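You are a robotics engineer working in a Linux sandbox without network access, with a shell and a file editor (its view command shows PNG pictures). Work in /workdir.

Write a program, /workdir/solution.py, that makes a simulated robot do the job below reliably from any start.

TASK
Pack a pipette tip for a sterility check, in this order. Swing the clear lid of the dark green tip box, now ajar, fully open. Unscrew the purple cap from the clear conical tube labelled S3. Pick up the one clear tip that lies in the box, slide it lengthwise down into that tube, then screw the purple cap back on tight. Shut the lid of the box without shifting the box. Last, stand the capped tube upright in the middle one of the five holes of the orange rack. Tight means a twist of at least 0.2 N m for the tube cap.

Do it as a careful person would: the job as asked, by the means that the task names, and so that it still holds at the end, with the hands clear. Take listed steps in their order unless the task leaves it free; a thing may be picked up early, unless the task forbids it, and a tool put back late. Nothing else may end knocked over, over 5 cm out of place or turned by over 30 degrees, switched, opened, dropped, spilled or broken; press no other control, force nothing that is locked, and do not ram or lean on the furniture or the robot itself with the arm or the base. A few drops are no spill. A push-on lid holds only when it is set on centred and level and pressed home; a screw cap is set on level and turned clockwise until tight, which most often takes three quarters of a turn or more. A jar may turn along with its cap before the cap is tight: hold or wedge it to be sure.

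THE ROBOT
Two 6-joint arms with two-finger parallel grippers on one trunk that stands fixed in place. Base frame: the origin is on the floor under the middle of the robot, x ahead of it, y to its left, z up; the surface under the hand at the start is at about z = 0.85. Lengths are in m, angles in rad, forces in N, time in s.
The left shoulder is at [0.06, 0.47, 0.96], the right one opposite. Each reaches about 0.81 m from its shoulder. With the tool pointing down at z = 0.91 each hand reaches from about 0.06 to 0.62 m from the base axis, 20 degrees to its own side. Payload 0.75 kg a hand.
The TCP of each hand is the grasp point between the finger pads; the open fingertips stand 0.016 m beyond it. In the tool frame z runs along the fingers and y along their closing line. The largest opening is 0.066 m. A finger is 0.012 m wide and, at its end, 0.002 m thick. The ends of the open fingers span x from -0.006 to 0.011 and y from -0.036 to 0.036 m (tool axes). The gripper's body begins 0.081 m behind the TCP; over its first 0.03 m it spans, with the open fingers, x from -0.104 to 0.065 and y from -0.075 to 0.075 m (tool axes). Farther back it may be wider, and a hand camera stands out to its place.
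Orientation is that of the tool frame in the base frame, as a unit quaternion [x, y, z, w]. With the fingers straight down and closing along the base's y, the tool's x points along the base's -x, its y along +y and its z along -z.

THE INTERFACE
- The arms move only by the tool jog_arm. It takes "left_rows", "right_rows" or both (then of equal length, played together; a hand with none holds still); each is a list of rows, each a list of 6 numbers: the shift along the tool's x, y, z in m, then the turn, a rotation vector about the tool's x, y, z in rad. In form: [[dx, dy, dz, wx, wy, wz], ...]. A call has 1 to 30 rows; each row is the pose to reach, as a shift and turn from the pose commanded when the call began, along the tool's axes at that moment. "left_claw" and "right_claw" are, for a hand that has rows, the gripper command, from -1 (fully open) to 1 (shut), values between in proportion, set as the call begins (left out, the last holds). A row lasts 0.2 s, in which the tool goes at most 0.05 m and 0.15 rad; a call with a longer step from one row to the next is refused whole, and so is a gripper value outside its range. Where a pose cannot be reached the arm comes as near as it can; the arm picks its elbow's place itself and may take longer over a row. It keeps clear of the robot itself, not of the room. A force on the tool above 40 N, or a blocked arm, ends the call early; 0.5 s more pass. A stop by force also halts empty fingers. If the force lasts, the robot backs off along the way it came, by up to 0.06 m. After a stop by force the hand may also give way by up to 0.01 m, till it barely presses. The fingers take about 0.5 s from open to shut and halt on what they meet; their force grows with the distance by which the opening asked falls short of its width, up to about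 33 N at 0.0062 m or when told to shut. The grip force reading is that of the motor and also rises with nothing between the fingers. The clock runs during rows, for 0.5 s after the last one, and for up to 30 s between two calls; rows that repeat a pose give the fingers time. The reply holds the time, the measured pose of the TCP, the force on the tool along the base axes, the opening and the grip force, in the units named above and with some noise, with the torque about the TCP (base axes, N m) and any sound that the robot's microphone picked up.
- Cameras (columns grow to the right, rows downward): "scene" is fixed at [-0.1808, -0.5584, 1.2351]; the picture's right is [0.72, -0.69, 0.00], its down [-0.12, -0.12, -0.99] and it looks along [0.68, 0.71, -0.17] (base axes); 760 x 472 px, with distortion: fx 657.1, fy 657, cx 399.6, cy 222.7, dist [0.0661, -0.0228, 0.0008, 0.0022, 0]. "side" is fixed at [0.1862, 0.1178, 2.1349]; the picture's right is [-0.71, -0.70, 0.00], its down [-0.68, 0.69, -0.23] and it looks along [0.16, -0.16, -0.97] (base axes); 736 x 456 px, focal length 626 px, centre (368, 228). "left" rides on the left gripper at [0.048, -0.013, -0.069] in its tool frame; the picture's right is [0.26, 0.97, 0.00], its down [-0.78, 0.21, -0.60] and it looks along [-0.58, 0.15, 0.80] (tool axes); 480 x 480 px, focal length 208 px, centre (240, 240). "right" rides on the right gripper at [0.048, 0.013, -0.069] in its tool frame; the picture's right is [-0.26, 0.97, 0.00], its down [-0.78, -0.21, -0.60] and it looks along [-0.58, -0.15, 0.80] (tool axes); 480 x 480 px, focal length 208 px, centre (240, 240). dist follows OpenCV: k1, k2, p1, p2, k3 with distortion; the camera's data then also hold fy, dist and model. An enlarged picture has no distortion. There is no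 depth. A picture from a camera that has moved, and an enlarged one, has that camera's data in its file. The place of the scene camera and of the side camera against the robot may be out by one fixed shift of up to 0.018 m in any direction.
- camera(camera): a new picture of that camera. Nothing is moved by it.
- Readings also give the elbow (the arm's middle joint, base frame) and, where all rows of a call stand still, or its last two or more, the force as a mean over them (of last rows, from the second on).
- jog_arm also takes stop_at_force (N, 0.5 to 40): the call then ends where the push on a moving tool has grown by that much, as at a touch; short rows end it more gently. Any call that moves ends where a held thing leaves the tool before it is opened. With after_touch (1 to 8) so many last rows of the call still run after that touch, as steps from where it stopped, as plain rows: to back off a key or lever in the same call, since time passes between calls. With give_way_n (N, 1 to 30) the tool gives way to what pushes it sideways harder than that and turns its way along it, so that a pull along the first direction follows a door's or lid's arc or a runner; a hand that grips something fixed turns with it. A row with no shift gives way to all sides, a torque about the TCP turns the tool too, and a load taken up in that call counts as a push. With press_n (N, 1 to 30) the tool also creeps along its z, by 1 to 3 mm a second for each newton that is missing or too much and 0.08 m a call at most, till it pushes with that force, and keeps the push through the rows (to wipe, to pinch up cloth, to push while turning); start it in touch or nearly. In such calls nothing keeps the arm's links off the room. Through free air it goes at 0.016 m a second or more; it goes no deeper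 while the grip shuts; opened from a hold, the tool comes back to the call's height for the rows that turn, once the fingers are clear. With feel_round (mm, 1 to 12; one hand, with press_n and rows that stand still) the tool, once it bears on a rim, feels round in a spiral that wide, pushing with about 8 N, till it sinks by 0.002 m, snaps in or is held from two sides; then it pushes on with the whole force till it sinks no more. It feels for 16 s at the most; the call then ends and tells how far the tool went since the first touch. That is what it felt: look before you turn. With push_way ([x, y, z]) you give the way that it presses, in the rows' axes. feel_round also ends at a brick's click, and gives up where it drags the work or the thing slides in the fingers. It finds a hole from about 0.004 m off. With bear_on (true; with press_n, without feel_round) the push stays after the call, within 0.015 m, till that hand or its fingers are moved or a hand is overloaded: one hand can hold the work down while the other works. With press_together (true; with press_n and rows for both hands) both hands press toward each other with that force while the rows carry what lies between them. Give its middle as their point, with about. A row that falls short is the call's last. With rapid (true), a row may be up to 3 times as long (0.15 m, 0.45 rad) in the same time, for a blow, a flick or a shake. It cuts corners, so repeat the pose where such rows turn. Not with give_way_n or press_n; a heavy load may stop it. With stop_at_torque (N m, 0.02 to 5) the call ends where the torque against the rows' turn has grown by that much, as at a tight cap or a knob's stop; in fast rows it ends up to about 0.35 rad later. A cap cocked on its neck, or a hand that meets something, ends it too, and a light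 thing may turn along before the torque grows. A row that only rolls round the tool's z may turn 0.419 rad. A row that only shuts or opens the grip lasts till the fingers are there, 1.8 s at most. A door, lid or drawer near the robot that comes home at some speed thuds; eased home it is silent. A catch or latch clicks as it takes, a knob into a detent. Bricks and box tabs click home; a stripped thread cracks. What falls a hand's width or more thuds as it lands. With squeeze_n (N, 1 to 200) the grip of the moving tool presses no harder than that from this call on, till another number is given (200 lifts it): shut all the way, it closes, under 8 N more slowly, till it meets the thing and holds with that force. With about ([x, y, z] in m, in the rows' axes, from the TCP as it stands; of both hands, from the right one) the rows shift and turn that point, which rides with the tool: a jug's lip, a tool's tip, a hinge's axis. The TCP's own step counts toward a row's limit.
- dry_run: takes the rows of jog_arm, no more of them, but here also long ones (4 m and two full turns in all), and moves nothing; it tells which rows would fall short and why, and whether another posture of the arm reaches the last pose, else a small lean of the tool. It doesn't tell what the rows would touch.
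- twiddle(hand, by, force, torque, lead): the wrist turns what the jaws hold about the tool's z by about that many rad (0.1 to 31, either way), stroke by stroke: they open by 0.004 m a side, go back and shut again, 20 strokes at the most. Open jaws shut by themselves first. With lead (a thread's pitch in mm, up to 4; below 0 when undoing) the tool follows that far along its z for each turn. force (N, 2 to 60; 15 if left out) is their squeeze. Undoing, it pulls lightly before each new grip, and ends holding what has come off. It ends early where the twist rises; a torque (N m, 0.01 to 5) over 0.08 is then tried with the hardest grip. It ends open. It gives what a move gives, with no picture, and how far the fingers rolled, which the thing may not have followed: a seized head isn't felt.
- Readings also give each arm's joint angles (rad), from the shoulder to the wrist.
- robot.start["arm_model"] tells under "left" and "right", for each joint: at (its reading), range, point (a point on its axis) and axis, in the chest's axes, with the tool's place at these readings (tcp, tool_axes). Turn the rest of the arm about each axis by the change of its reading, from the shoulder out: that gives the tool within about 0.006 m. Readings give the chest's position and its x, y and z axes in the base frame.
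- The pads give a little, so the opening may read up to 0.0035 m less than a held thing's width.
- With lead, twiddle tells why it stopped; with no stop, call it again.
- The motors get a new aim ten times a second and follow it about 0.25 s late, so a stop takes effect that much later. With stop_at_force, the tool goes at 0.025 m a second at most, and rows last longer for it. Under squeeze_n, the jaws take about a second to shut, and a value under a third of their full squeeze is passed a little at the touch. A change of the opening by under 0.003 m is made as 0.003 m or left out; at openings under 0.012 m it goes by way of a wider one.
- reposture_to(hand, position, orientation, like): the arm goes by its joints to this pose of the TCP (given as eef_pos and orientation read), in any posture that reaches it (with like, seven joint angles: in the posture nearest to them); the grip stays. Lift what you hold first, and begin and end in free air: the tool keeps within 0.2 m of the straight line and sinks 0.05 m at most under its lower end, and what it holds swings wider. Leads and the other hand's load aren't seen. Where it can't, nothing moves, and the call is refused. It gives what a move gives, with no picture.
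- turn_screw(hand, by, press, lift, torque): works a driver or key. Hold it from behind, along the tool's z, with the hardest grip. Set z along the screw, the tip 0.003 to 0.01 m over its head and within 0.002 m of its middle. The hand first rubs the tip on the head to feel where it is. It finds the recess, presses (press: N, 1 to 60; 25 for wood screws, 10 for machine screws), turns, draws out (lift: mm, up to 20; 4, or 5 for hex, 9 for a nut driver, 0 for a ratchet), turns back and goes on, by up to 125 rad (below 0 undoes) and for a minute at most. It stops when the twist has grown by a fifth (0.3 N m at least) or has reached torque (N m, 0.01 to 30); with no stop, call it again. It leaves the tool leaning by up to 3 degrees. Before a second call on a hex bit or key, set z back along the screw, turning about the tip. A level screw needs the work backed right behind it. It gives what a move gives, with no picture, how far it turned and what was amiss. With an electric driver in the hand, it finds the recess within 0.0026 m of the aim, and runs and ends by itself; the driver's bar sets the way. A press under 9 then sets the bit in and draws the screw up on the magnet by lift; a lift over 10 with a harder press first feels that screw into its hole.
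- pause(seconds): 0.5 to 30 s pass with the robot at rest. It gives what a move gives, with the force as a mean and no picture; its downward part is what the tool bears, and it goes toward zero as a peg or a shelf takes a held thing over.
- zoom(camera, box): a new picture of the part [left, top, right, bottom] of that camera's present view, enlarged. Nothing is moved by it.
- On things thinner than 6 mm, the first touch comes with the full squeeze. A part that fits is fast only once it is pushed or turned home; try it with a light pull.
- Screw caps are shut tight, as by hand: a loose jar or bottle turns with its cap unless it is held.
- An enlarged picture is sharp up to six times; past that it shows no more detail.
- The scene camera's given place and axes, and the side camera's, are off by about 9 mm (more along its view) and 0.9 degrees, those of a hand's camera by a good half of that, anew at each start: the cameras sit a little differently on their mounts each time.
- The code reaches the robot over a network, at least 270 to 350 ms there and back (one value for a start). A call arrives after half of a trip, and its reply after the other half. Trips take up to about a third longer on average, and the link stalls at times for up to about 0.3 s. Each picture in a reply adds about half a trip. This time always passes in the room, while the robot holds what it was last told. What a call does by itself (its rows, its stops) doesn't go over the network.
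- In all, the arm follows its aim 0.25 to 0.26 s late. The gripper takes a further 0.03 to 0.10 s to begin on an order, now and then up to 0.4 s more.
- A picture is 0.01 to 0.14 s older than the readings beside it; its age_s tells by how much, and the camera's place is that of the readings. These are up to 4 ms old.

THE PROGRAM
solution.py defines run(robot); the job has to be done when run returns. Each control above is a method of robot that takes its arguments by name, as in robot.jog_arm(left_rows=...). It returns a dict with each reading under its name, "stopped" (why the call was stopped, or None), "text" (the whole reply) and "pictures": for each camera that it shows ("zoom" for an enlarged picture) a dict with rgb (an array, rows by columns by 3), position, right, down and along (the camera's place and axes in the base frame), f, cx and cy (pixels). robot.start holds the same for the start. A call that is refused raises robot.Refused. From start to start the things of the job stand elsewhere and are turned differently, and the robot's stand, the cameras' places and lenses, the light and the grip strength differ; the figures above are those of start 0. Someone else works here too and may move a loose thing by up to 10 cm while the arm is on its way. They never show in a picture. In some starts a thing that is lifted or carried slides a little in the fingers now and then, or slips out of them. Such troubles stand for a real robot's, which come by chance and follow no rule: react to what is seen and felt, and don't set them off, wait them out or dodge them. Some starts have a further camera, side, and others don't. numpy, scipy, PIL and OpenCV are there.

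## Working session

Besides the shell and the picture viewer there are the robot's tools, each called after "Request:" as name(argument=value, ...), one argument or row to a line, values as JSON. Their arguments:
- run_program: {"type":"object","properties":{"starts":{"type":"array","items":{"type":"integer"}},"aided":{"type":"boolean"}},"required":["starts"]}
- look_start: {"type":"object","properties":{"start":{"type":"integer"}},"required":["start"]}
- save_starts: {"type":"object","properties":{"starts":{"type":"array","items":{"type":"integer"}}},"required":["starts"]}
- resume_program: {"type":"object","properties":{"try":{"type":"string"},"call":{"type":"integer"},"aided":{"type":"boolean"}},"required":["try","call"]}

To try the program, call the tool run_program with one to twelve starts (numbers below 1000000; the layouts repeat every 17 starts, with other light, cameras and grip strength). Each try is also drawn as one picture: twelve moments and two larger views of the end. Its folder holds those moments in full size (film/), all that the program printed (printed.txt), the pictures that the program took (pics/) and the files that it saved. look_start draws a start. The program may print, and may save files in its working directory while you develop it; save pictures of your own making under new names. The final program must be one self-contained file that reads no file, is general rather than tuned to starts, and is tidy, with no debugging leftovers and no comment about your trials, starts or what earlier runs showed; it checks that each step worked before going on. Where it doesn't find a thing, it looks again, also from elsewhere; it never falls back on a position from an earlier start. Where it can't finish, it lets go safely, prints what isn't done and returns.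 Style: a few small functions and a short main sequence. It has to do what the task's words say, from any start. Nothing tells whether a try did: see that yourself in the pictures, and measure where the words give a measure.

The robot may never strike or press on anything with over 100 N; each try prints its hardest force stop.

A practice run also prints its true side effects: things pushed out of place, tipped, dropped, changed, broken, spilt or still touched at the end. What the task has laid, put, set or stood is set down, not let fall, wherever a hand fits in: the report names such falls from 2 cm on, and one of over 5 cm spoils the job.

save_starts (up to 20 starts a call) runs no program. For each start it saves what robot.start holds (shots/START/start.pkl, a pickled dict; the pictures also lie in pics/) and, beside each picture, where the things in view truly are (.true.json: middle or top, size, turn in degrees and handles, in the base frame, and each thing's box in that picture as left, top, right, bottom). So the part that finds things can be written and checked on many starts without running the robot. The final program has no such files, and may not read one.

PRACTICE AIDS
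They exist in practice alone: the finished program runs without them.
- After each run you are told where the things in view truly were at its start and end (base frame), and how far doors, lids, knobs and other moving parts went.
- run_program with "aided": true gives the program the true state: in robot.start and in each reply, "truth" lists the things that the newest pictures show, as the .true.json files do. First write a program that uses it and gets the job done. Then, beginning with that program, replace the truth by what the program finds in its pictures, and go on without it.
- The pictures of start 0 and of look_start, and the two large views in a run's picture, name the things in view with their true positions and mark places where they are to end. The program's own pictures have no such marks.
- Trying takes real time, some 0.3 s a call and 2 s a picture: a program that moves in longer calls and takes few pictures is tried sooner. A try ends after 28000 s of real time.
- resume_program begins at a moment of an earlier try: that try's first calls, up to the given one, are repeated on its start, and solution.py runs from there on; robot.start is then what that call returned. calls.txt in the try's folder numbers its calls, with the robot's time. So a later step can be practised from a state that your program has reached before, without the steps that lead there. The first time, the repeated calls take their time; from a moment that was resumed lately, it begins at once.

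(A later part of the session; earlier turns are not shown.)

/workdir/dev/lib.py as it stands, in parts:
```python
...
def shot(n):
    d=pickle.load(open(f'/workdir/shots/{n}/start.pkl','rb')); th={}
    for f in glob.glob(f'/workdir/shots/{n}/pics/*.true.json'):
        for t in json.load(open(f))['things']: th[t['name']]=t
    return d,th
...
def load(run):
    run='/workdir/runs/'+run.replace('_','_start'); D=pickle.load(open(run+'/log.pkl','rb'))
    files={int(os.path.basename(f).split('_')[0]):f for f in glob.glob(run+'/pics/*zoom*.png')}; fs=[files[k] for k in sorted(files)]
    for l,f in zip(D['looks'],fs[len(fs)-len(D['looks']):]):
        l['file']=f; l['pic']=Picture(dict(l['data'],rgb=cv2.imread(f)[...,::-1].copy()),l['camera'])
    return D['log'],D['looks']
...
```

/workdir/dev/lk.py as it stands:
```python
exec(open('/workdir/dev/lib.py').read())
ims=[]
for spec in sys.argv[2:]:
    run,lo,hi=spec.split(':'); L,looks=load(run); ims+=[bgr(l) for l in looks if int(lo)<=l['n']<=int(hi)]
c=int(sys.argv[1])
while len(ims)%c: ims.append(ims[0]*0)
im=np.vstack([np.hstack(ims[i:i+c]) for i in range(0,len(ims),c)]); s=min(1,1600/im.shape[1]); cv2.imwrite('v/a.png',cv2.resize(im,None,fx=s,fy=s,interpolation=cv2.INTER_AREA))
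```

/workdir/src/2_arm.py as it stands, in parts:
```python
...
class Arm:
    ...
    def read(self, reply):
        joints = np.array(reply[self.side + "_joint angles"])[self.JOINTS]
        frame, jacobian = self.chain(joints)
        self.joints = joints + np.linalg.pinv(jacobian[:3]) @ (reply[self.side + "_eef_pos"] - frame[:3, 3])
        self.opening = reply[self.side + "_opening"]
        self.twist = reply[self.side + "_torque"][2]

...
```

```bash
cd /workdir; python3 - <<'E'
exec(open('/workdir/dev/lib.py').read())
for run,lo,hi in(('011_2',102,135),('012_2',200,238),('013_2',239,256)):
    L,looks=load(run)
    for n,name,k,r in L:
        if lo<=n<=hi and name=='jog_arm' and 'right_rows' in k:
            t=r['truth']; c,u=t.get('tube cap'),t.get('sample tube')
            print(n,'q6 %4.0f Tz %5.2f L%5.2f op %.4f zr %.4f zl %.4f'%(np.degrees(r['right_joint angles'][6]),r['right_torque'][2],r['left_torque'][2],r['right_opening'],r['right_eef_pos'][2],r['left_eef_pos'][2]), c and (c['centre'][2],c['yaw'],c['tilt']), u and (u['centre'][2],u['yaw'],u['tilt']), 'G %.0f %.0f'%(r['left_gripper_force'],r['right_gripper_force']))
E
```

```text
104 q6  161 Tz  0.03 L 0.04 op 0.0660 zr 1.0348 zl 0.9315 (0.962, 134.0, 0) (0.908, 134.0, 0) G 33 0
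106 q6  161 Tz -0.05 L 0.04 op 0.0499 zr 1.0344 zl 0.9318 (0.962, 134.0, 0) (0.908, 134.0, 0) G 33 0
107 q6  161 Tz -0.02 L 0.04 op 0.0499 zr 0.9907 zl 0.9320 (0.962, 134.0, 0) (0.908, 134.0, 0) G 33 0
108 q6  161 Tz -0.03 L 0.03 op 0.0499 zr 0.9662 zl 0.9322 (0.962, 134.0, 0) (0.908, 134.0, 0) G 33 0
109 q6  161 Tz  0.00 L 0.06 op 0.0499 zr 0.9733 zl 0.9322 (0.962, 134.0, 0) (0.908, 134.0, 0) G 32 0
110 q6  161 Tz -0.05 L 0.02 op 0.0499 zr 0.9682 zl 0.9323 (0.963, 134.0, 0) (0.909, 134.0, 0) G 33 0
111 q6  161 Tz -0.01 L 0.07 op 0.0499 zr 0.9699 zl 0.9324 (0.963, 134.0, 0) (0.909, 134.0, 0) G 33 0
112 q6  161 Tz  0.01 L 0.03 op 0.0331 zr 0.9700 zl 0.9326 (0.963, 134.0, 0) (0.909, 134.0, 0) G 33 33
113 q6  122 Tz -0.07 L 0.06 op 0.0331 zr 0.9706 zl 0.9326 (0.963, 173.0, 1) (0.909, 141.0, 0) G 32 33
114 q6   82 Tz  0.00 L-0.02 op 0.0331 zr 0.9720 zl 0.9338 (0.965, -147.0, 1) (0.91, 141.0, 0) G 32 33
115 q6   42 Tz -0.04 L 0.05 op 0.0331 zr 0.9723 zl 0.9337 (0.965, -107.0, 1) (0.91, 141.0, 1) G 31 33
116 q6    2 Tz -0.07 L 0.00 op 0.0331 zr 0.9724 zl 0.9335 (0.965, -67.0, 1) (0.91, 141.0, 1) G 31 33
117 q6    2 Tz  0.01 L-0.06 op 0.0460 zr 0.9718 zl 0.9336 (0.966, -67.0, 1) (0.91, 141.0, 1) G 31 0
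118 q6  138 Tz  0.05 L-0.02 op 0.0460 zr 0.9725 zl 0.9337 (0.966, -67.0, 1) (0.91, 141.0, 1) G 32 0
119 q6  161 Tz -0.03 L-0.06 op 0.0460 zr 0.9716 zl 0.9340 (0.966, -67.0, 1) (0.91, 141.0, 1) G 31 0
120 q6  161 Tz  0.00 L 0.05 op 0.0336 zr 0.9715 zl 0.9342 (0.966, -67.0, 1) (0.91, 141.0, 1) G 31 33
121 q6  121 Tz -0.06 L 0.01 op 0.0334 zr 0.9726 zl 0.9346 (0.967, -27.0, 1) (0.911, 141.0, 0) G 31 33
122 q6   81 Tz -0.03 L 0.00 op 0.0334 zr 0.9738 zl 0.9355 (0.968, 13.0, 0) (0.912, 141.0, 0) G 31 33
123 q6   41 Tz  0.00 L 0.00 op 0.0334 zr 0.9746 zl 0.9362 (0.969, 53.0, 1) (0.912, 141.0, 0) G 31 33
124 q6    1 Tz -0.10 L-0.06 op 0.0334 zr 0.9753 zl 0.9363 (0.97, 93.0, 1) (0.912, 141.0, 1) G 31 33
125 q6    1 Tz  0.01 L-0.10 op 0.0465 zr 0.9752 zl 0.9361 (0.97, 93.0, 1) (0.912, 141.0, 1) G 32 0
126 q6  138 Tz  0.03 L-0.05 op 0.0465 zr 0.9718 zl 0.9356 (0.969, 93.0, 1) (0.912, 141.0, 1) G 31 0
127 q6  161 Tz -0.06 L-0.05 op 0.0465 zr 0.9728 zl 0.9355 (0.969, 93.0, 1) (0.912, 141.0, 1) G 31 0
128 q6  162 Tz  0.03 L-0.05 op 0.0465 zr 0.9732 zl 0.9354 (0.969, 93.0, 1) (0.912, 141.0, 1) G 31 0
129 q6  161 Tz  0.04 L-0.06 op 0.0465 zr 0.9747 zl 0.9353 (0.969, 93.0, 1) (0.911, 141.0, 1) G 31 0
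130 q6  161 Tz -0.03 L-0.05 op 0.0465 zr 0.9745 zl 0.9353 (0.969, 93.0, 1) (0.911, 141.0, 1) G 31 0
131 q6  161 Tz  0.03 L 0.04 op 0.0338 zr 0.9744 zl 0.9351 (0.969, 94.0, 1) (0.911, 141.0, 1) G 31 33
132 q6  121 Tz -0.08 L-0.08 op 0.0338 zr 0.9748 zl 0.9350 (0.969, 133.0, 1) (0.911, 141.0, 1) G 31 33
133 q6   81 Tz  0.01 L 0.01 op 0.0338 zr 0.9763 zl 0.9351 (0.97, 173.0, 1) (0.911, 141.0, 1) G 31 33
134 q6   41 Tz -0.02 L 0.01 op 0.0338 zr 0.9778 zl 0.9351 (0.972, -147.0, 1) (0.911, 141.0, 1) G 31 33
135 q6    1 Tz -0.05 L 0.03 op 0.0338 zr 0.9778 zl 0.9352 (0.972, -107.0, 0) (0.911, 141.0, 1) G 30 33
200 q6    2 Tz -0.02 L 0.01 op 0.0340 zr 0.9870 zl 0.9353 (0.977, -107.0, 1) (0.911, 141.0, 1) G 30 33
201 q6    2 Tz  0.01 L-0.01 op 0.0340 zr 0.9841 zl 0.9352 (0.974, -106.0, 0) (0.911, 141.0, 1) G 31 33
202 q6    1 Tz -0.02 L 0.01 op 0.0340 zr 0.9848 zl 0.9352 (0.975, -106.0, 0) (0.911, 141.0, 1) G 30 33
205 q6    2 Tz -0.03 L-0.04 op 0.0340 zr 0.9750 zl 0.9312 (0.965, -107.0, 1) (0.907, 141.0, 2) G 31 33
208 q6   21 Tz  0.09 L 0.01 op 0.0340 zr 0.9745 zl 0.9310 (0.965, -126.0, 1) (0.907, 141.0, 2) G 30 33
209 q6   41 Tz  0.03 L 0.03 op 0.0340 zr 0.9745 zl 0.9312 (0.965, -146.0, 1) (0.907, 141.0, 1) G 30 32
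210 q6   61 Tz  0.10 L-0.07 op 0.0340 zr 0.9748 zl 0.9315 (0.965, -166.0, 1) (0.907, 141.0, 1) G 31 33
211 q6   81 Tz  0.05 L-0.04 op 0.0340 zr 0.9747 zl 0.9316 (0.965, 174.0, 1) (0.908, 141.0, 1) G 30 33
212 q6  101 Tz  0.06 L-0.07 op 0.0340 zr 0.9747 zl 0.9319 (0.965, 154.0, 1) (0.908, 141.0, 1) G 31 33
213 q6  121 Tz  0.05 L-0.03 op 0.0340 zr 0.9740 zl 0.9316 (0.964, 134.0, 1) (0.908, 141.0, 1) G 30 33
214 q6  141 Tz  0.04 L-0.06 op 0.0340 zr 0.9739 zl 0.9317 (0.964, 114.0, 1) (0.908, 141.0, 1) G 30 33
215 q6  161 Tz  0.11 L-0.04 op 0.0340 zr 0.9739 zl 0.9318 (0.964, 94.0, 1) (0.908, 141.0, 1) G 31 32
216 q6  162 Tz  0.03 L-0.02 op 0.0460 zr 0.9735 zl 0.9320 (0.964, 94.0, 1) (0.908, 141.0, 1) G 30 0
217 q6   25 Tz  0.02 L 0.02 op 0.0460 zr 0.9707 zl 0.9327 (0.965, 94.0, 1) (0.909, 141.0, 1) G 31 0
218 q6    2 Tz -0.02 L 0.00 op 0.0460 zr 0.9712 zl 0.9329 (0.965, 94.0, 1) (0.909, 141.0, 1) G 31 0
219 q6    1 Tz  0.01 L 0.02 op 0.0460 zr 0.9709 zl 0.9330 (0.965, 94.0, 1) (0.909, 141.0, 1) G 30 0
220 q6    1 Tz  0.02 L-0.02 op 0.0460 zr 0.9735 zl 0.9331 (0.965, 94.0, 1) (0.909, 141.0, 1) G 31 0
221 q6    1 Tz -0.07 L 0.01 op 0.0336 zr 0.9740 zl 0.9333 (0.966, 94.0, 1) (0.91, 141.0, 1) G 30 19
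222 q6   21 Tz  0.07 L 0.00 op 0.0336 zr 0.9740 zl 0.9334 (0.966, 75.0, 1) (0.91, 141.0, 1) G 31 19
223 q6   41 Tz  0.05 L-0.11 op 0.0336 zr 0.9740 zl 0.9336 (0.966, 55.0, 1) (0.91, 141.0, 1) G 31 19
224 q6   61 Tz  0.05 L-0.05 op 0.0336 zr 0.9740 zl 0.9341 (0.966, 35.0, 1) (0.91, 141.0, 1) G 30 19
225 q6   81 Tz  0.07 L-0.09 op 0.0336 zr 0.9740 zl 0.9343 (0.966, 15.0, 0) (0.91, 140.0, 1) G 32 19
226 q6  100 Tz  0.07 L-0.06 op 0.0336 zr 0.9741 zl 0.9345 (0.966, -5.0, 0) (0.911, 140.0, 1) G 30 18
227 q6  121 Tz  0.08 L-0.01 op 0.0336 zr 0.9739 zl 0.9343 (0.965, -25.0, 0) (0.911, 140.0, 0) G 31 19
228 q6  141 Tz  0.08 L-0.01 op 0.0336 zr 0.9736 zl 0.9343 (0.965, -45.0, 0) (0.911, 140.0, 0) G 31 19
229 q6  161 Tz  0.08 L-0.02 op 0.0336 zr 0.9729 zl 0.9338 (0.964, -65.0, 1) (0.91, 140.0, 1) G 31 19
230 q6  161 Tz  0.00 L-0.06 op 0.0465 zr 0.9729 zl 0.9338 (0.965, -65.0, 1) (0.91, 140.0, 1) G 30 0
231 q6   25 Tz -0.02 L-0.07 op 0.0465 zr 0.9723 zl 0.9343 (0.965, -65.0, 1) (0.91, 140.0, 1) G 31 0
232 q6    2 Tz  0.01 L-0.08 op 0.0465 zr 0.9676 zl 0.9344 (0.965, -65.0, 1) (0.91, 140.0, 1) G 30 0
233 q6    2 Tz  0.01 L-0.11 op 0.0465 zr 0.9760 zl 0.9344 (0.965, -65.0, 1) (0.91, 140.0, 1) G 30 0
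234 q6    1 Tz  0.00 L-0.07 op 0.0465 zr 0.9733 zl 0.9344 (0.965, -64.0, 1) (0.91, 140.0, 1) G 31 0
235 q6    1 Tz -0.04 L 0.02 op 0.0334 zr 0.9734 zl 0.9345 (0.965, -64.0, 1) (0.91, 141.0, 1) G 30 19
236 q6   21 Tz  0.10 L-0.09 op 0.0334 zr 0.9735 zl 0.9348 (0.965, -83.0, 1) (0.911, 141.0, 1) G 30 20
237 q6   40 Tz  0.35 L-0.29 op 0.0334 zr 0.9737 zl 0.9351 (0.965, -102.0, 1) (0.911, 136.0, 1) G 29 20
239 q6   45 Tz  0.31 L-0.26 op 0.0334 zr 0.9738 zl 0.9351 (0.965, -107.0, 0) (0.911, 132.0, 0) G 29 17
240 q6   49 Tz  0.40 L-0.34 op 0.0334 zr 0.9740 zl 0.9353 (0.965, -111.0, 0) (0.911, 130.0, 1) G 29 18
241 q6   54 Tz  0.28 L-0.29 op 0.0334 zr 0.9740 zl 0.9355 (0.966, -116.0, 1) (0.912, 129.0, 1) G 29 18
242 q6   59 Tz  0.27 L-0.31 op 0.0334 zr 0.9743 zl 0.9357 (0.966, -120.0, 1) (0.912, 124.0, 1) G 28 17
243 q6   58 Tz -0.18 L 0.03 op 0.0334 zr 0.9745 zl 0.9359 (0.966, -120.0, 1) (0.912, 124.0, 1) G 28 17
244 q6   55 Tz -0.44 L 0.30 op 0.0336 zr 0.9749 zl 0.9361 (0.966, -117.0, 1) (0.912, 124.0, 1) G 28 17
245 q6   50 Tz -0.37 L 0.22 op 0.0336 zr 0.9751 zl 0.9363 (0.966, -112.0, 1) (0.912, 124.0, 1) G 28 17
246 q6   45 Tz -0.30 L 0.21 op 0.0334 zr 0.9751 zl 0.9364 (0.967, -107.0, 1) (0.912, 124.0, 1) G 28 18
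247 q6   40 Tz -0.18 L 0.15 op 0.0334 zr 0.9752 zl 0.9365 (0.967, -102.0, 1) (0.912, 124.0, 1) G 28 18
248 q6   35 Tz -0.16 L 0.09 op 0.0334 zr 0.9753 zl 0.9365 (0.967, -97.0, 1) (0.913, 124.0, 1) G 28 17
249 q6   46 Tz -0.23 L 0.08 op 0.0334 zr 0.9753 zl 0.9366 (0.967, -108.0, 1) (0.913, 124.0, 1) G 28 18
250 q6   50 Tz  0.30 L-0.23 op 0.0334 zr 0.9753 zl 0.9368 (0.967, -112.0, 1) (0.913, 121.0, 1) G 27 17
251 q6   54 Tz  0.31 L-0.26 op 0.0334 zr 0.9757 zl 0.9370 (0.967, -116.0, 1) (0.913, 121.0, 1) G 27 17
252 q6   59 Tz  0.41 L-0.30 op 0.0334 zr 0.9760 zl 0.9373 (0.968, -121.0, 1) (0.913, 119.0, 1) G 27 18
253 q6   60 Tz  0.00 L-0.02 op 0.0483 zr 0.9772 zl 0.9372 (0.967, -120.0, 1) (0.913, 119.0, 1) G 26 0
254 q6   60 Tz -0.01 L-0.06 op 0.0483 zr 1.0468 zl 0.9370 (0.967, -120.0, 1) (0.913, 119.0, 1) G 27 0
255 q6   60 Tz  0.05 L-0.05 op 0.0660 zr 1.0469 zl 0.9368 (0.967, -120.0, 1) (0.913, 119.0, 1) G 27 0
```

```bash
cd /workdir; python3 - <<'E'
exec(open('/workdir/dev/lib.py').read())
for n in range(17):
    d,th=shot(n); b=np.array(th['tip box']['centre']); out=[]
    for k,t in th.items():
        if 'centre' in t and 'size' in t and k not in('tip box','fresh pipette tip','tube cap','tube rack'):
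            r=np.array(t['centre'])-b
            if k=='sample tube' or (r[1]<0.05 and r[1]>-0.5 and r[0]<0.3): out.append('%s(%.2f,%.2f,h%.2f)'%(k[:14],r[0],r[1],t['foot_top_z'][1]-0.85))
    print(n,b[:2],th['tip box']['yaw'],' '.join(out))
E
```

```text
0 [ 0.42 -0.15] -90.0 sample tube(-0.05,0.13,h0.11)
1 [ 0.47 -0.15] -90.0 sample tube(-0.14,0.09,h0.11) hand pipette(0.17,-0.30,h0.23)
2 [ 0.42 -0.15] -90.0 sample tube(0.04,0.11,h0.11) hand pipette(0.17,-0.30,h0.23)
3 [ 0.42 -0.2 ] -90.0 sample tube(-0.11,0.16,h0.11) hand pipette(0.17,-0.30,h0.23)
4 [ 0.42 -0.2 ] -90.0 sample tube(-0.10,0.17,h0.11) hand pipette(0.17,-0.30,h0.23)
5 [ 0.47 -0.15] -90.0 sample tube(-0.09,0.07,h0.11) hand pipette(0.17,-0.30,h0.23)
6 [ 0.42 -0.15] -90.0 sample tube(-0.15,0.05,h0.11) hand pipette(0.17,-0.30,h0.23)
7 [ 0.42 -0.15] -90.0 sample tube(-0.12,0.12,h0.11)
8 [ 0.42 -0.15] -90.0 sample tube(-0.05,0.21,h0.11)
9 [ 0.42 -0.15] -90.0 sample tube(-0.09,0.10,h0.11) hand pipette(0.17,-0.30,h0.23)
10 [ 0.42 -0.15] -90.0 sample tube(-0.06,0.19,h0.11) hand pipette(0.17,-0.30,h0.23)
11 [ 0.42 -0.15] -90.0 sample tube(-0.09,0.20,h0.11) hand pipette(0.17,-0.30,h0.23)
12 [ 0.42 -0.15] -90.0 sample tube(-0.08,0.13,h0.11) hand pipette(0.17,-0.30,h0.23)
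13 [ 0.42 -0.15] -90.0 sample tube(-0.13,0.16,h0.11) hand pipette(0.17,-0.30,h0.23)
14 [ 0.52 -0.05] -90.0 sample tube(-0.12,0.08,h0.11)
15 [ 0.42 -0.2 ] -90.0 sample tube(-0.14,0.18,h0.11) hand pipette(0.17,-0.30,h0.23) pipette stand(0.17,-0.30,h0.22)
16 [ 0.42 -0.15] -90.0 sample tube(-0.06,0.13,h0.11) hand pipette(0.17,-0.30,h0.23)
```

```bash
cd /workdir; cat dev/x3.py; python3 dev/tr.py 012_2 163 207 cap,tip | cut -c1-200 | grep -v zoom; python3 dev/lk.py 4 011_2:150:162 012_2:163:207
```

```text
def t_geo(job):
    a=job.right; S=a.robot; sc=S.start['pictures']['scene']; C=camera_pose(sc); P=np.array([0.2,-0.22,1.08]); out=[]
    h=bearing(P-C[:3,3])
    for roll,op in((0,0.066),(0,0),(90,0),(90,0.066)):
        a.swing(hand_pose(P,h,0,radians(roll))); a.grip(op)
        u=Picture(sc,C).project(P+UP*0.09); box=np.r_[u-150,u+150].astype(int).tolist()
        d=S.zoom(camera='scene',box=box)['pictures']['zoom']; out.append((d,a.pose,a.opening))
    pickle.dump(out,open('geo.pkl','wb'))
def t_open(job):
    a=job.right; B=job.box[:3,3]
    a.swing(viewpoint(a,B,-30,35,0)); a.look(B,0.11)
    f=Arm.follow
    def slow(self,poses,**k):
        for i in range(0,len(poses),3):
            f(self,poses[i:i+3],**k); t=self.robot.truth
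            print(apply(inverse(job.box)@self.pose,(0,0,0.016)).round(3),t['tip box lid']['now'],t['tip box']['centre'],t['tip box']['yaw'])
    Arm.follow=slow
    swing_lid_open(job,radians(29.8))
    Arm.follow=f
def t_rack(job):
    rest(job.right)
    a=job.left; R=job.box[:3,3]+(0.043,0.26,-0.035)
    a.swing(viewpoint(a,R,0,10,0,0.22)); a.look(); a.look(R,0.14); a.look(R,0.07)
    C=np.array(T('tube cap'))
    a.swing(viewpoint(a,C,0,10,0,0.14)); a.look(C,0.04)
    rest(a)
def run(robot): drive(robot,[t_geo,survey,t_open,t_rack])
163 repost r t=309 rows=0 p=[ 0.3756 -0.1771  1.131 ] op=0.0085 F=[6 6 1] Tz=-0.01 q6=-0.83 cap[0.286, -0.176, 0.856] y-168.0 t0 tip[0.382, -0.213, 1.111] y18.0 t102
164 repost r t=312 rows=0 p=[ 0.366  -0.0778  1.1354] op=0.0085 F=[11 11  4] Tz=0.01 q6=-0.41 cap[0.286, -0.176, 0.856] y-168.0 t0 tip[0.372, -0.091, 1.099] y31.0 t144
165 repost r t=313 rows=0 p=[ 0.3278 -0.0662  1.1602] op=0.0085 F=[ 8 12  2] Tz=0.04 q6=-0.18 cap[0.286, -0.176, 0.856] y-168.0 t0 tip[0.334, -0.061, 1.122] y35.0 t167
166 repost r t=315 rows=0 p=[ 0.2707 -0.0912  1.193 ] op=0.0085 F=[ 7 11  1] Tz=0.07 q6=0.02 cap[0.286, -0.176, 0.856] y-168.0 t0 tip[0.274, -0.068, 1.16] y38.0 t164
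167 repost r t=316 rows=0 p=[ 0.2925 -0.0495  1.0671] op=0.0085 F=[-3 -5  4] Tz=-0.03 q6=0.02 cap[0.286, -0.176, 0.856] y-168.0 t0 tip[0.29, -0.035, 1.03] y39.0 t179
168 jog_ar r t=318 rows=1 p=[ 0.2934 -0.0497  1.0653] op=0.0085 F=[ 1 -1 -2] Tz=0.06 q6=0.02 cap[0.286, -0.176, 0.856] y-168.0 t0 tip[0.291, -0.035, 1.028] y39.0 t179
169 jog_ar r t=319 rows=5 p=[ 0.2933 -0.0499  1.048 ] op=0.0085 F=[ 0  2 -3] Tz=-0.06 q6=0.03 cap[0.286, -0.176, 0.856] y-168.0 t0 tip[0.29, -0.035, 1.011] y39.0 t180
     miss [-0.   0.  -1.8]
170 jog_ar r t=321 rows=4 p=[ 0.2942 -0.0506  1.0513] op=0.0085 F=[2 1 0] Tz=0.06 q6=0.02 cap[0.286, -0.176, 0.856] y-168.0 t0 tip[0.291, -0.035, 1.014] y39.0 t179
     miss [ 0.9 -0.7  1.6]
171 jog_ar r t=323 rows=4 p=[ 0.2926 -0.0497  1.0485] op=0.0085 F=[-1  2 -5] Tz=-0.07 q6=0.03 cap[0.286, -0.176, 0.856] y-168.0 t0 tip[0.29, -0.035, 1.012] y39.0 t179
     miss [-0.7  0.2 -1.3]
174 jog_ar r t=327 rows=12 p=[ 0.2935 -0.0506  0.9795] op=0.0085 F=[-1  2 -3] Tz=-0.04 q6=0.02 cap[0.286, -0.176, 0.856] y-168.0 t0 tip[0.289, -0.036, 0.943] y39.0 t179
     miss [-0.6 -0.3  0.2]
176 jog_ar r t=330 rows=6 p=[ 0.2936 -0.0506  0.9799] op=0.0205 F=[ 0  2 -2] Tz=-0.07 q6=0.03 cap[0.286, -0.176, 0.856] y-168.0 t0 tip[0.291, -0.038, 0.905] y39.0 t175
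178 jog_ar r t=332 rows=7 p=[ 0.2696 -0.0936  1.0014] op=0.0205 F=[ 0  0 -4] Tz=-0.06 q6=0.02 cap[0.286, -0.176, 0.856] y-168.0 t0 tip[0.291, -0.038, 0.905] y39.0 t175
     miss [-0.1  0.8  1.2]
179 jog_ar r t=335 rows=6 p=[ 0.2697 -0.0935  1.0014] op=0.0660 F=[-1  1  1] Tz=-0.09 q6=0.02 cap[0.286, -0.176, 0.856] y-168.0 t0 tip[0.291, -0.038, 0.905] y39.0 t175
182 pause r t=337 rows=0 p=[ 0.2698 -0.0935  1.0017] op=0.0660 F=[-1  0  0] Tz=-0.05 q6=0.02 cap[0.286, -0.176, 0.856] y-168.0 t0 tip[0.291, -0.038, 0.905] y39.0 t175
183 repost r t=339 rows=0 p=[ 0.2417 -0.1449  1.1803] op=0.0660 F=[ 1  7 -8] Tz=-0.04 q6=0.03 cap[0.286, -0.176, 0.856] y-168.0 t0 tip[0.291, -0.038, 0.905] y39.0 t175
184 repost r t=342 rows=0 p=[ 0.2719 -0.1941  1.0883] op=0.0660 F=[-6 -8 -8] Tz=0.03 q6=0.93 cap[0.286, -0.176, 0.856] y-168.0 t0 tip[0.291, -0.038, 0.905] y39.0 t175
185 repost r t=344 rows=0 p=[ 0.2858 -0.1767  0.9293] op=0.0660 F=[-2 -1  5] Tz=0.06 q6=0.94 cap[0.286, -0.176, 0.856] y-168.0 t0 tip[0.291, -0.038, 0.905] y39.0 t175
186 jog_ar r t=345 rows=1 p=[ 0.2852 -0.1766  0.9282] op=0.0660 F=[ 0  0 -1] Tz=-0.02 q6=0.94 cap[0.286, -0.176, 0.856] y-168.0 t0 tip[0.291, -0.038, 0.905] y39.0 t175
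188 jog_ar r t=347 rows=6 p=[ 0.2853 -0.1765  0.9275] op=0.0499 F=[5 7 2] Tz=0.01 q6=0.93 cap[0.286, -0.176, 0.856] y-168.0 t0 tip[0.291, -0.038, 0.905] y39.0 t175
189 jog_ar r t=349 rows=6 p=[ 0.2865 -0.1776  0.8862] op=0.0499 F=[ 0  0 -2] Tz=0.03 q6=0.93 cap[0.286, -0.176, 0.856] y-168.0 t0 tip[0.291, -0.038, 0.905] y39.0 t175
     miss [-0.1 -0.4 -2. ]
190 jog_ar r t=351 rows=4 p=[ 0.2879 -0.1753  0.8893] op=0.0499 F=[5 8 0] Tz=0.02 q6=0.93 cap[0.286, -0.176, 0.856] y-168.0 t0 tip[0.291, -0.038, 0.905] y39.0 t175
     miss [1.4 1.9 1.1]
191 jog_ar r t=352 rows=4 p=[ 0.287  -0.1775  0.8881] op=0.0499 F=[ 3  4 -1] Tz=0.04 q6=0.93 cap[0.286, -0.176, 0.856] y-168.0 t0 tip[0.291, -0.038, 0.905] y39.0 t175
     miss [ 0.5 -0.3 -0.1]
192 jog_ar r t=354 rows=6 p=[ 0.2853 -0.1779  0.8661] op=0.0499 F=[ 0 -1 -4] Tz=0.06 q6=0.93 cap[0.286, -0.176, 0.856] y-168.0 t0 tip[0.291, -0.038, 0.905] y39.0 t175
     miss [-1.4 -0.7 -0.1]
193 jog_ar r t=356 rows=4 p=[ 0.2878 -0.1768  0.8664] op=0.0499 F=[ 3  3 -1] Tz=-0.01 q6=0.93 cap[0.286, -0.176, 0.856] y-168.0 t0 tip[0.291, -0.038, 0.905] y39.0 t175
     miss [1.1 0.5 0.3]
194 jog_ar r t=358 rows=4 p=[ 0.2856 -0.1776  0.8665] op=0.0499 F=[-4 -2 -3] Tz=-0.02 q6=0.93 cap[0.286, -0.176, 0.856] y-168.0 t0 tip[0.291, -0.038, 0.905] y39.0 t175
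     miss [-1.1 -0.3  0.3]
195 jog_ar r t=359 rows=4 p=[ 0.2872 -0.1772  0.8666] op=0.0499 F=[ 1  1 -3] Tz=0.02 q6=0.94 cap[0.286, -0.176, 0.856] y-168.0 t0 tip[0.291, -0.038, 0.905] y39.0 t175
     miss [0.5 0.1 0.5]
196 jog_ar r t=362 rows=6 p=[ 0.2872 -0.1771  0.8667] op=0.0340 F=[3 1 0] Tz=0.05 q6=0.94 cap[0.286, -0.175, 0.856] y-168.0 t0 tip[0.291, -0.038, 0.905] y39.0 t175
197 jog_ar r t=365 rows=13 p=[ 0.2873 -0.1762  1.0007] op=0.0340 F=[6 8 3] Tz=-0.03 q6=0.94 cap[0.288, -0.175, 0.99] y-168.0 t0 tip[0.291, -0.038, 0.905] y39.0 t175
     miss [ 1.   0.7 -1.4]
198 jog_ar r t=369 rows=17 p=[ 0.2906 -0.0388  0.9972] op=0.0340 F=[ 0 -1 -2] Tz=0.00 q6=0.02 cap[0.291, -0.037, 0.987] y-106.0 t0 tip[0.291, -0.038, 0.905] y39.0 t175
     miss [ 0.6 -0.7 -1.2]
199 jog_ar r t=371 rows=4 p=[ 0.2897 -0.0389  0.9841] op=0.0340 F=[2 2 0] Tz=-0.01 q6=0.02 cap[0.29, -0.037, 0.974] y-106.0 t0 tip[0.291, -0.038, 0.905] y39.0 t175
     miss [-0.3 -0.9 -1.2]
200 jog_ar r t=372 rows=4 p=[ 0.2905 -0.0365  0.987 ] op=0.0340 F=[ 6 13  4] Tz=-0.02 q6=0.03 cap[0.291, -0.035, 0.977] y-107.0 t1 tip[0.291, -0.038, 0.905] y39.0 t175
     miss [0.5 1.5 1.7]
201 jog_ar r t=374 rows=4 p=[ 0.2891 -0.0395  0.9841] op=0.0340 F=[-5 -7 -6] Tz=0.01 q6=0.03 cap[0.289, -0.038, 0.974] y-106.0 t0 tip[0.291, -0.038, 0.905] y39.0 t175
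     miss [-0.9 -1.5 -1.3]
202 jog_ar r t=376 rows=4 p=[ 0.29   -0.0383  0.9848] op=0.0340 F=[ 2  3 -1] Tz=-0.02 q6=0.02 cap[0.29, -0.037, 0.975] y-106.0 t0 tip[0.291, -0.038, 0.905] y39.0 t175
     miss [ 0.  -0.3 -0.5]
205 jog_ar r t=379 rows=8 p=[ 0.2891 -0.0363  0.975 ] op=0.0340 F=[ 5 10  8] Tz=-0.03 q6=0.03 cap[0.289, -0.035, 0.965] y-107.0 t1 tip[0.288, -0.037, 0.9] y40.0 t174
     miss [-0.9  1.7  3.7]
207 pause r t=381 rows=0 p=[ 0.2895 -0.0361  0.9748] op=0.0340 F=[ 7 12  6] Tz=-0.02 q6=0.03 cap[0.29, -0.035, 0.965] y-107.0 t2 tip[0.289, -0.036, 0.9] y40.0 t174
```

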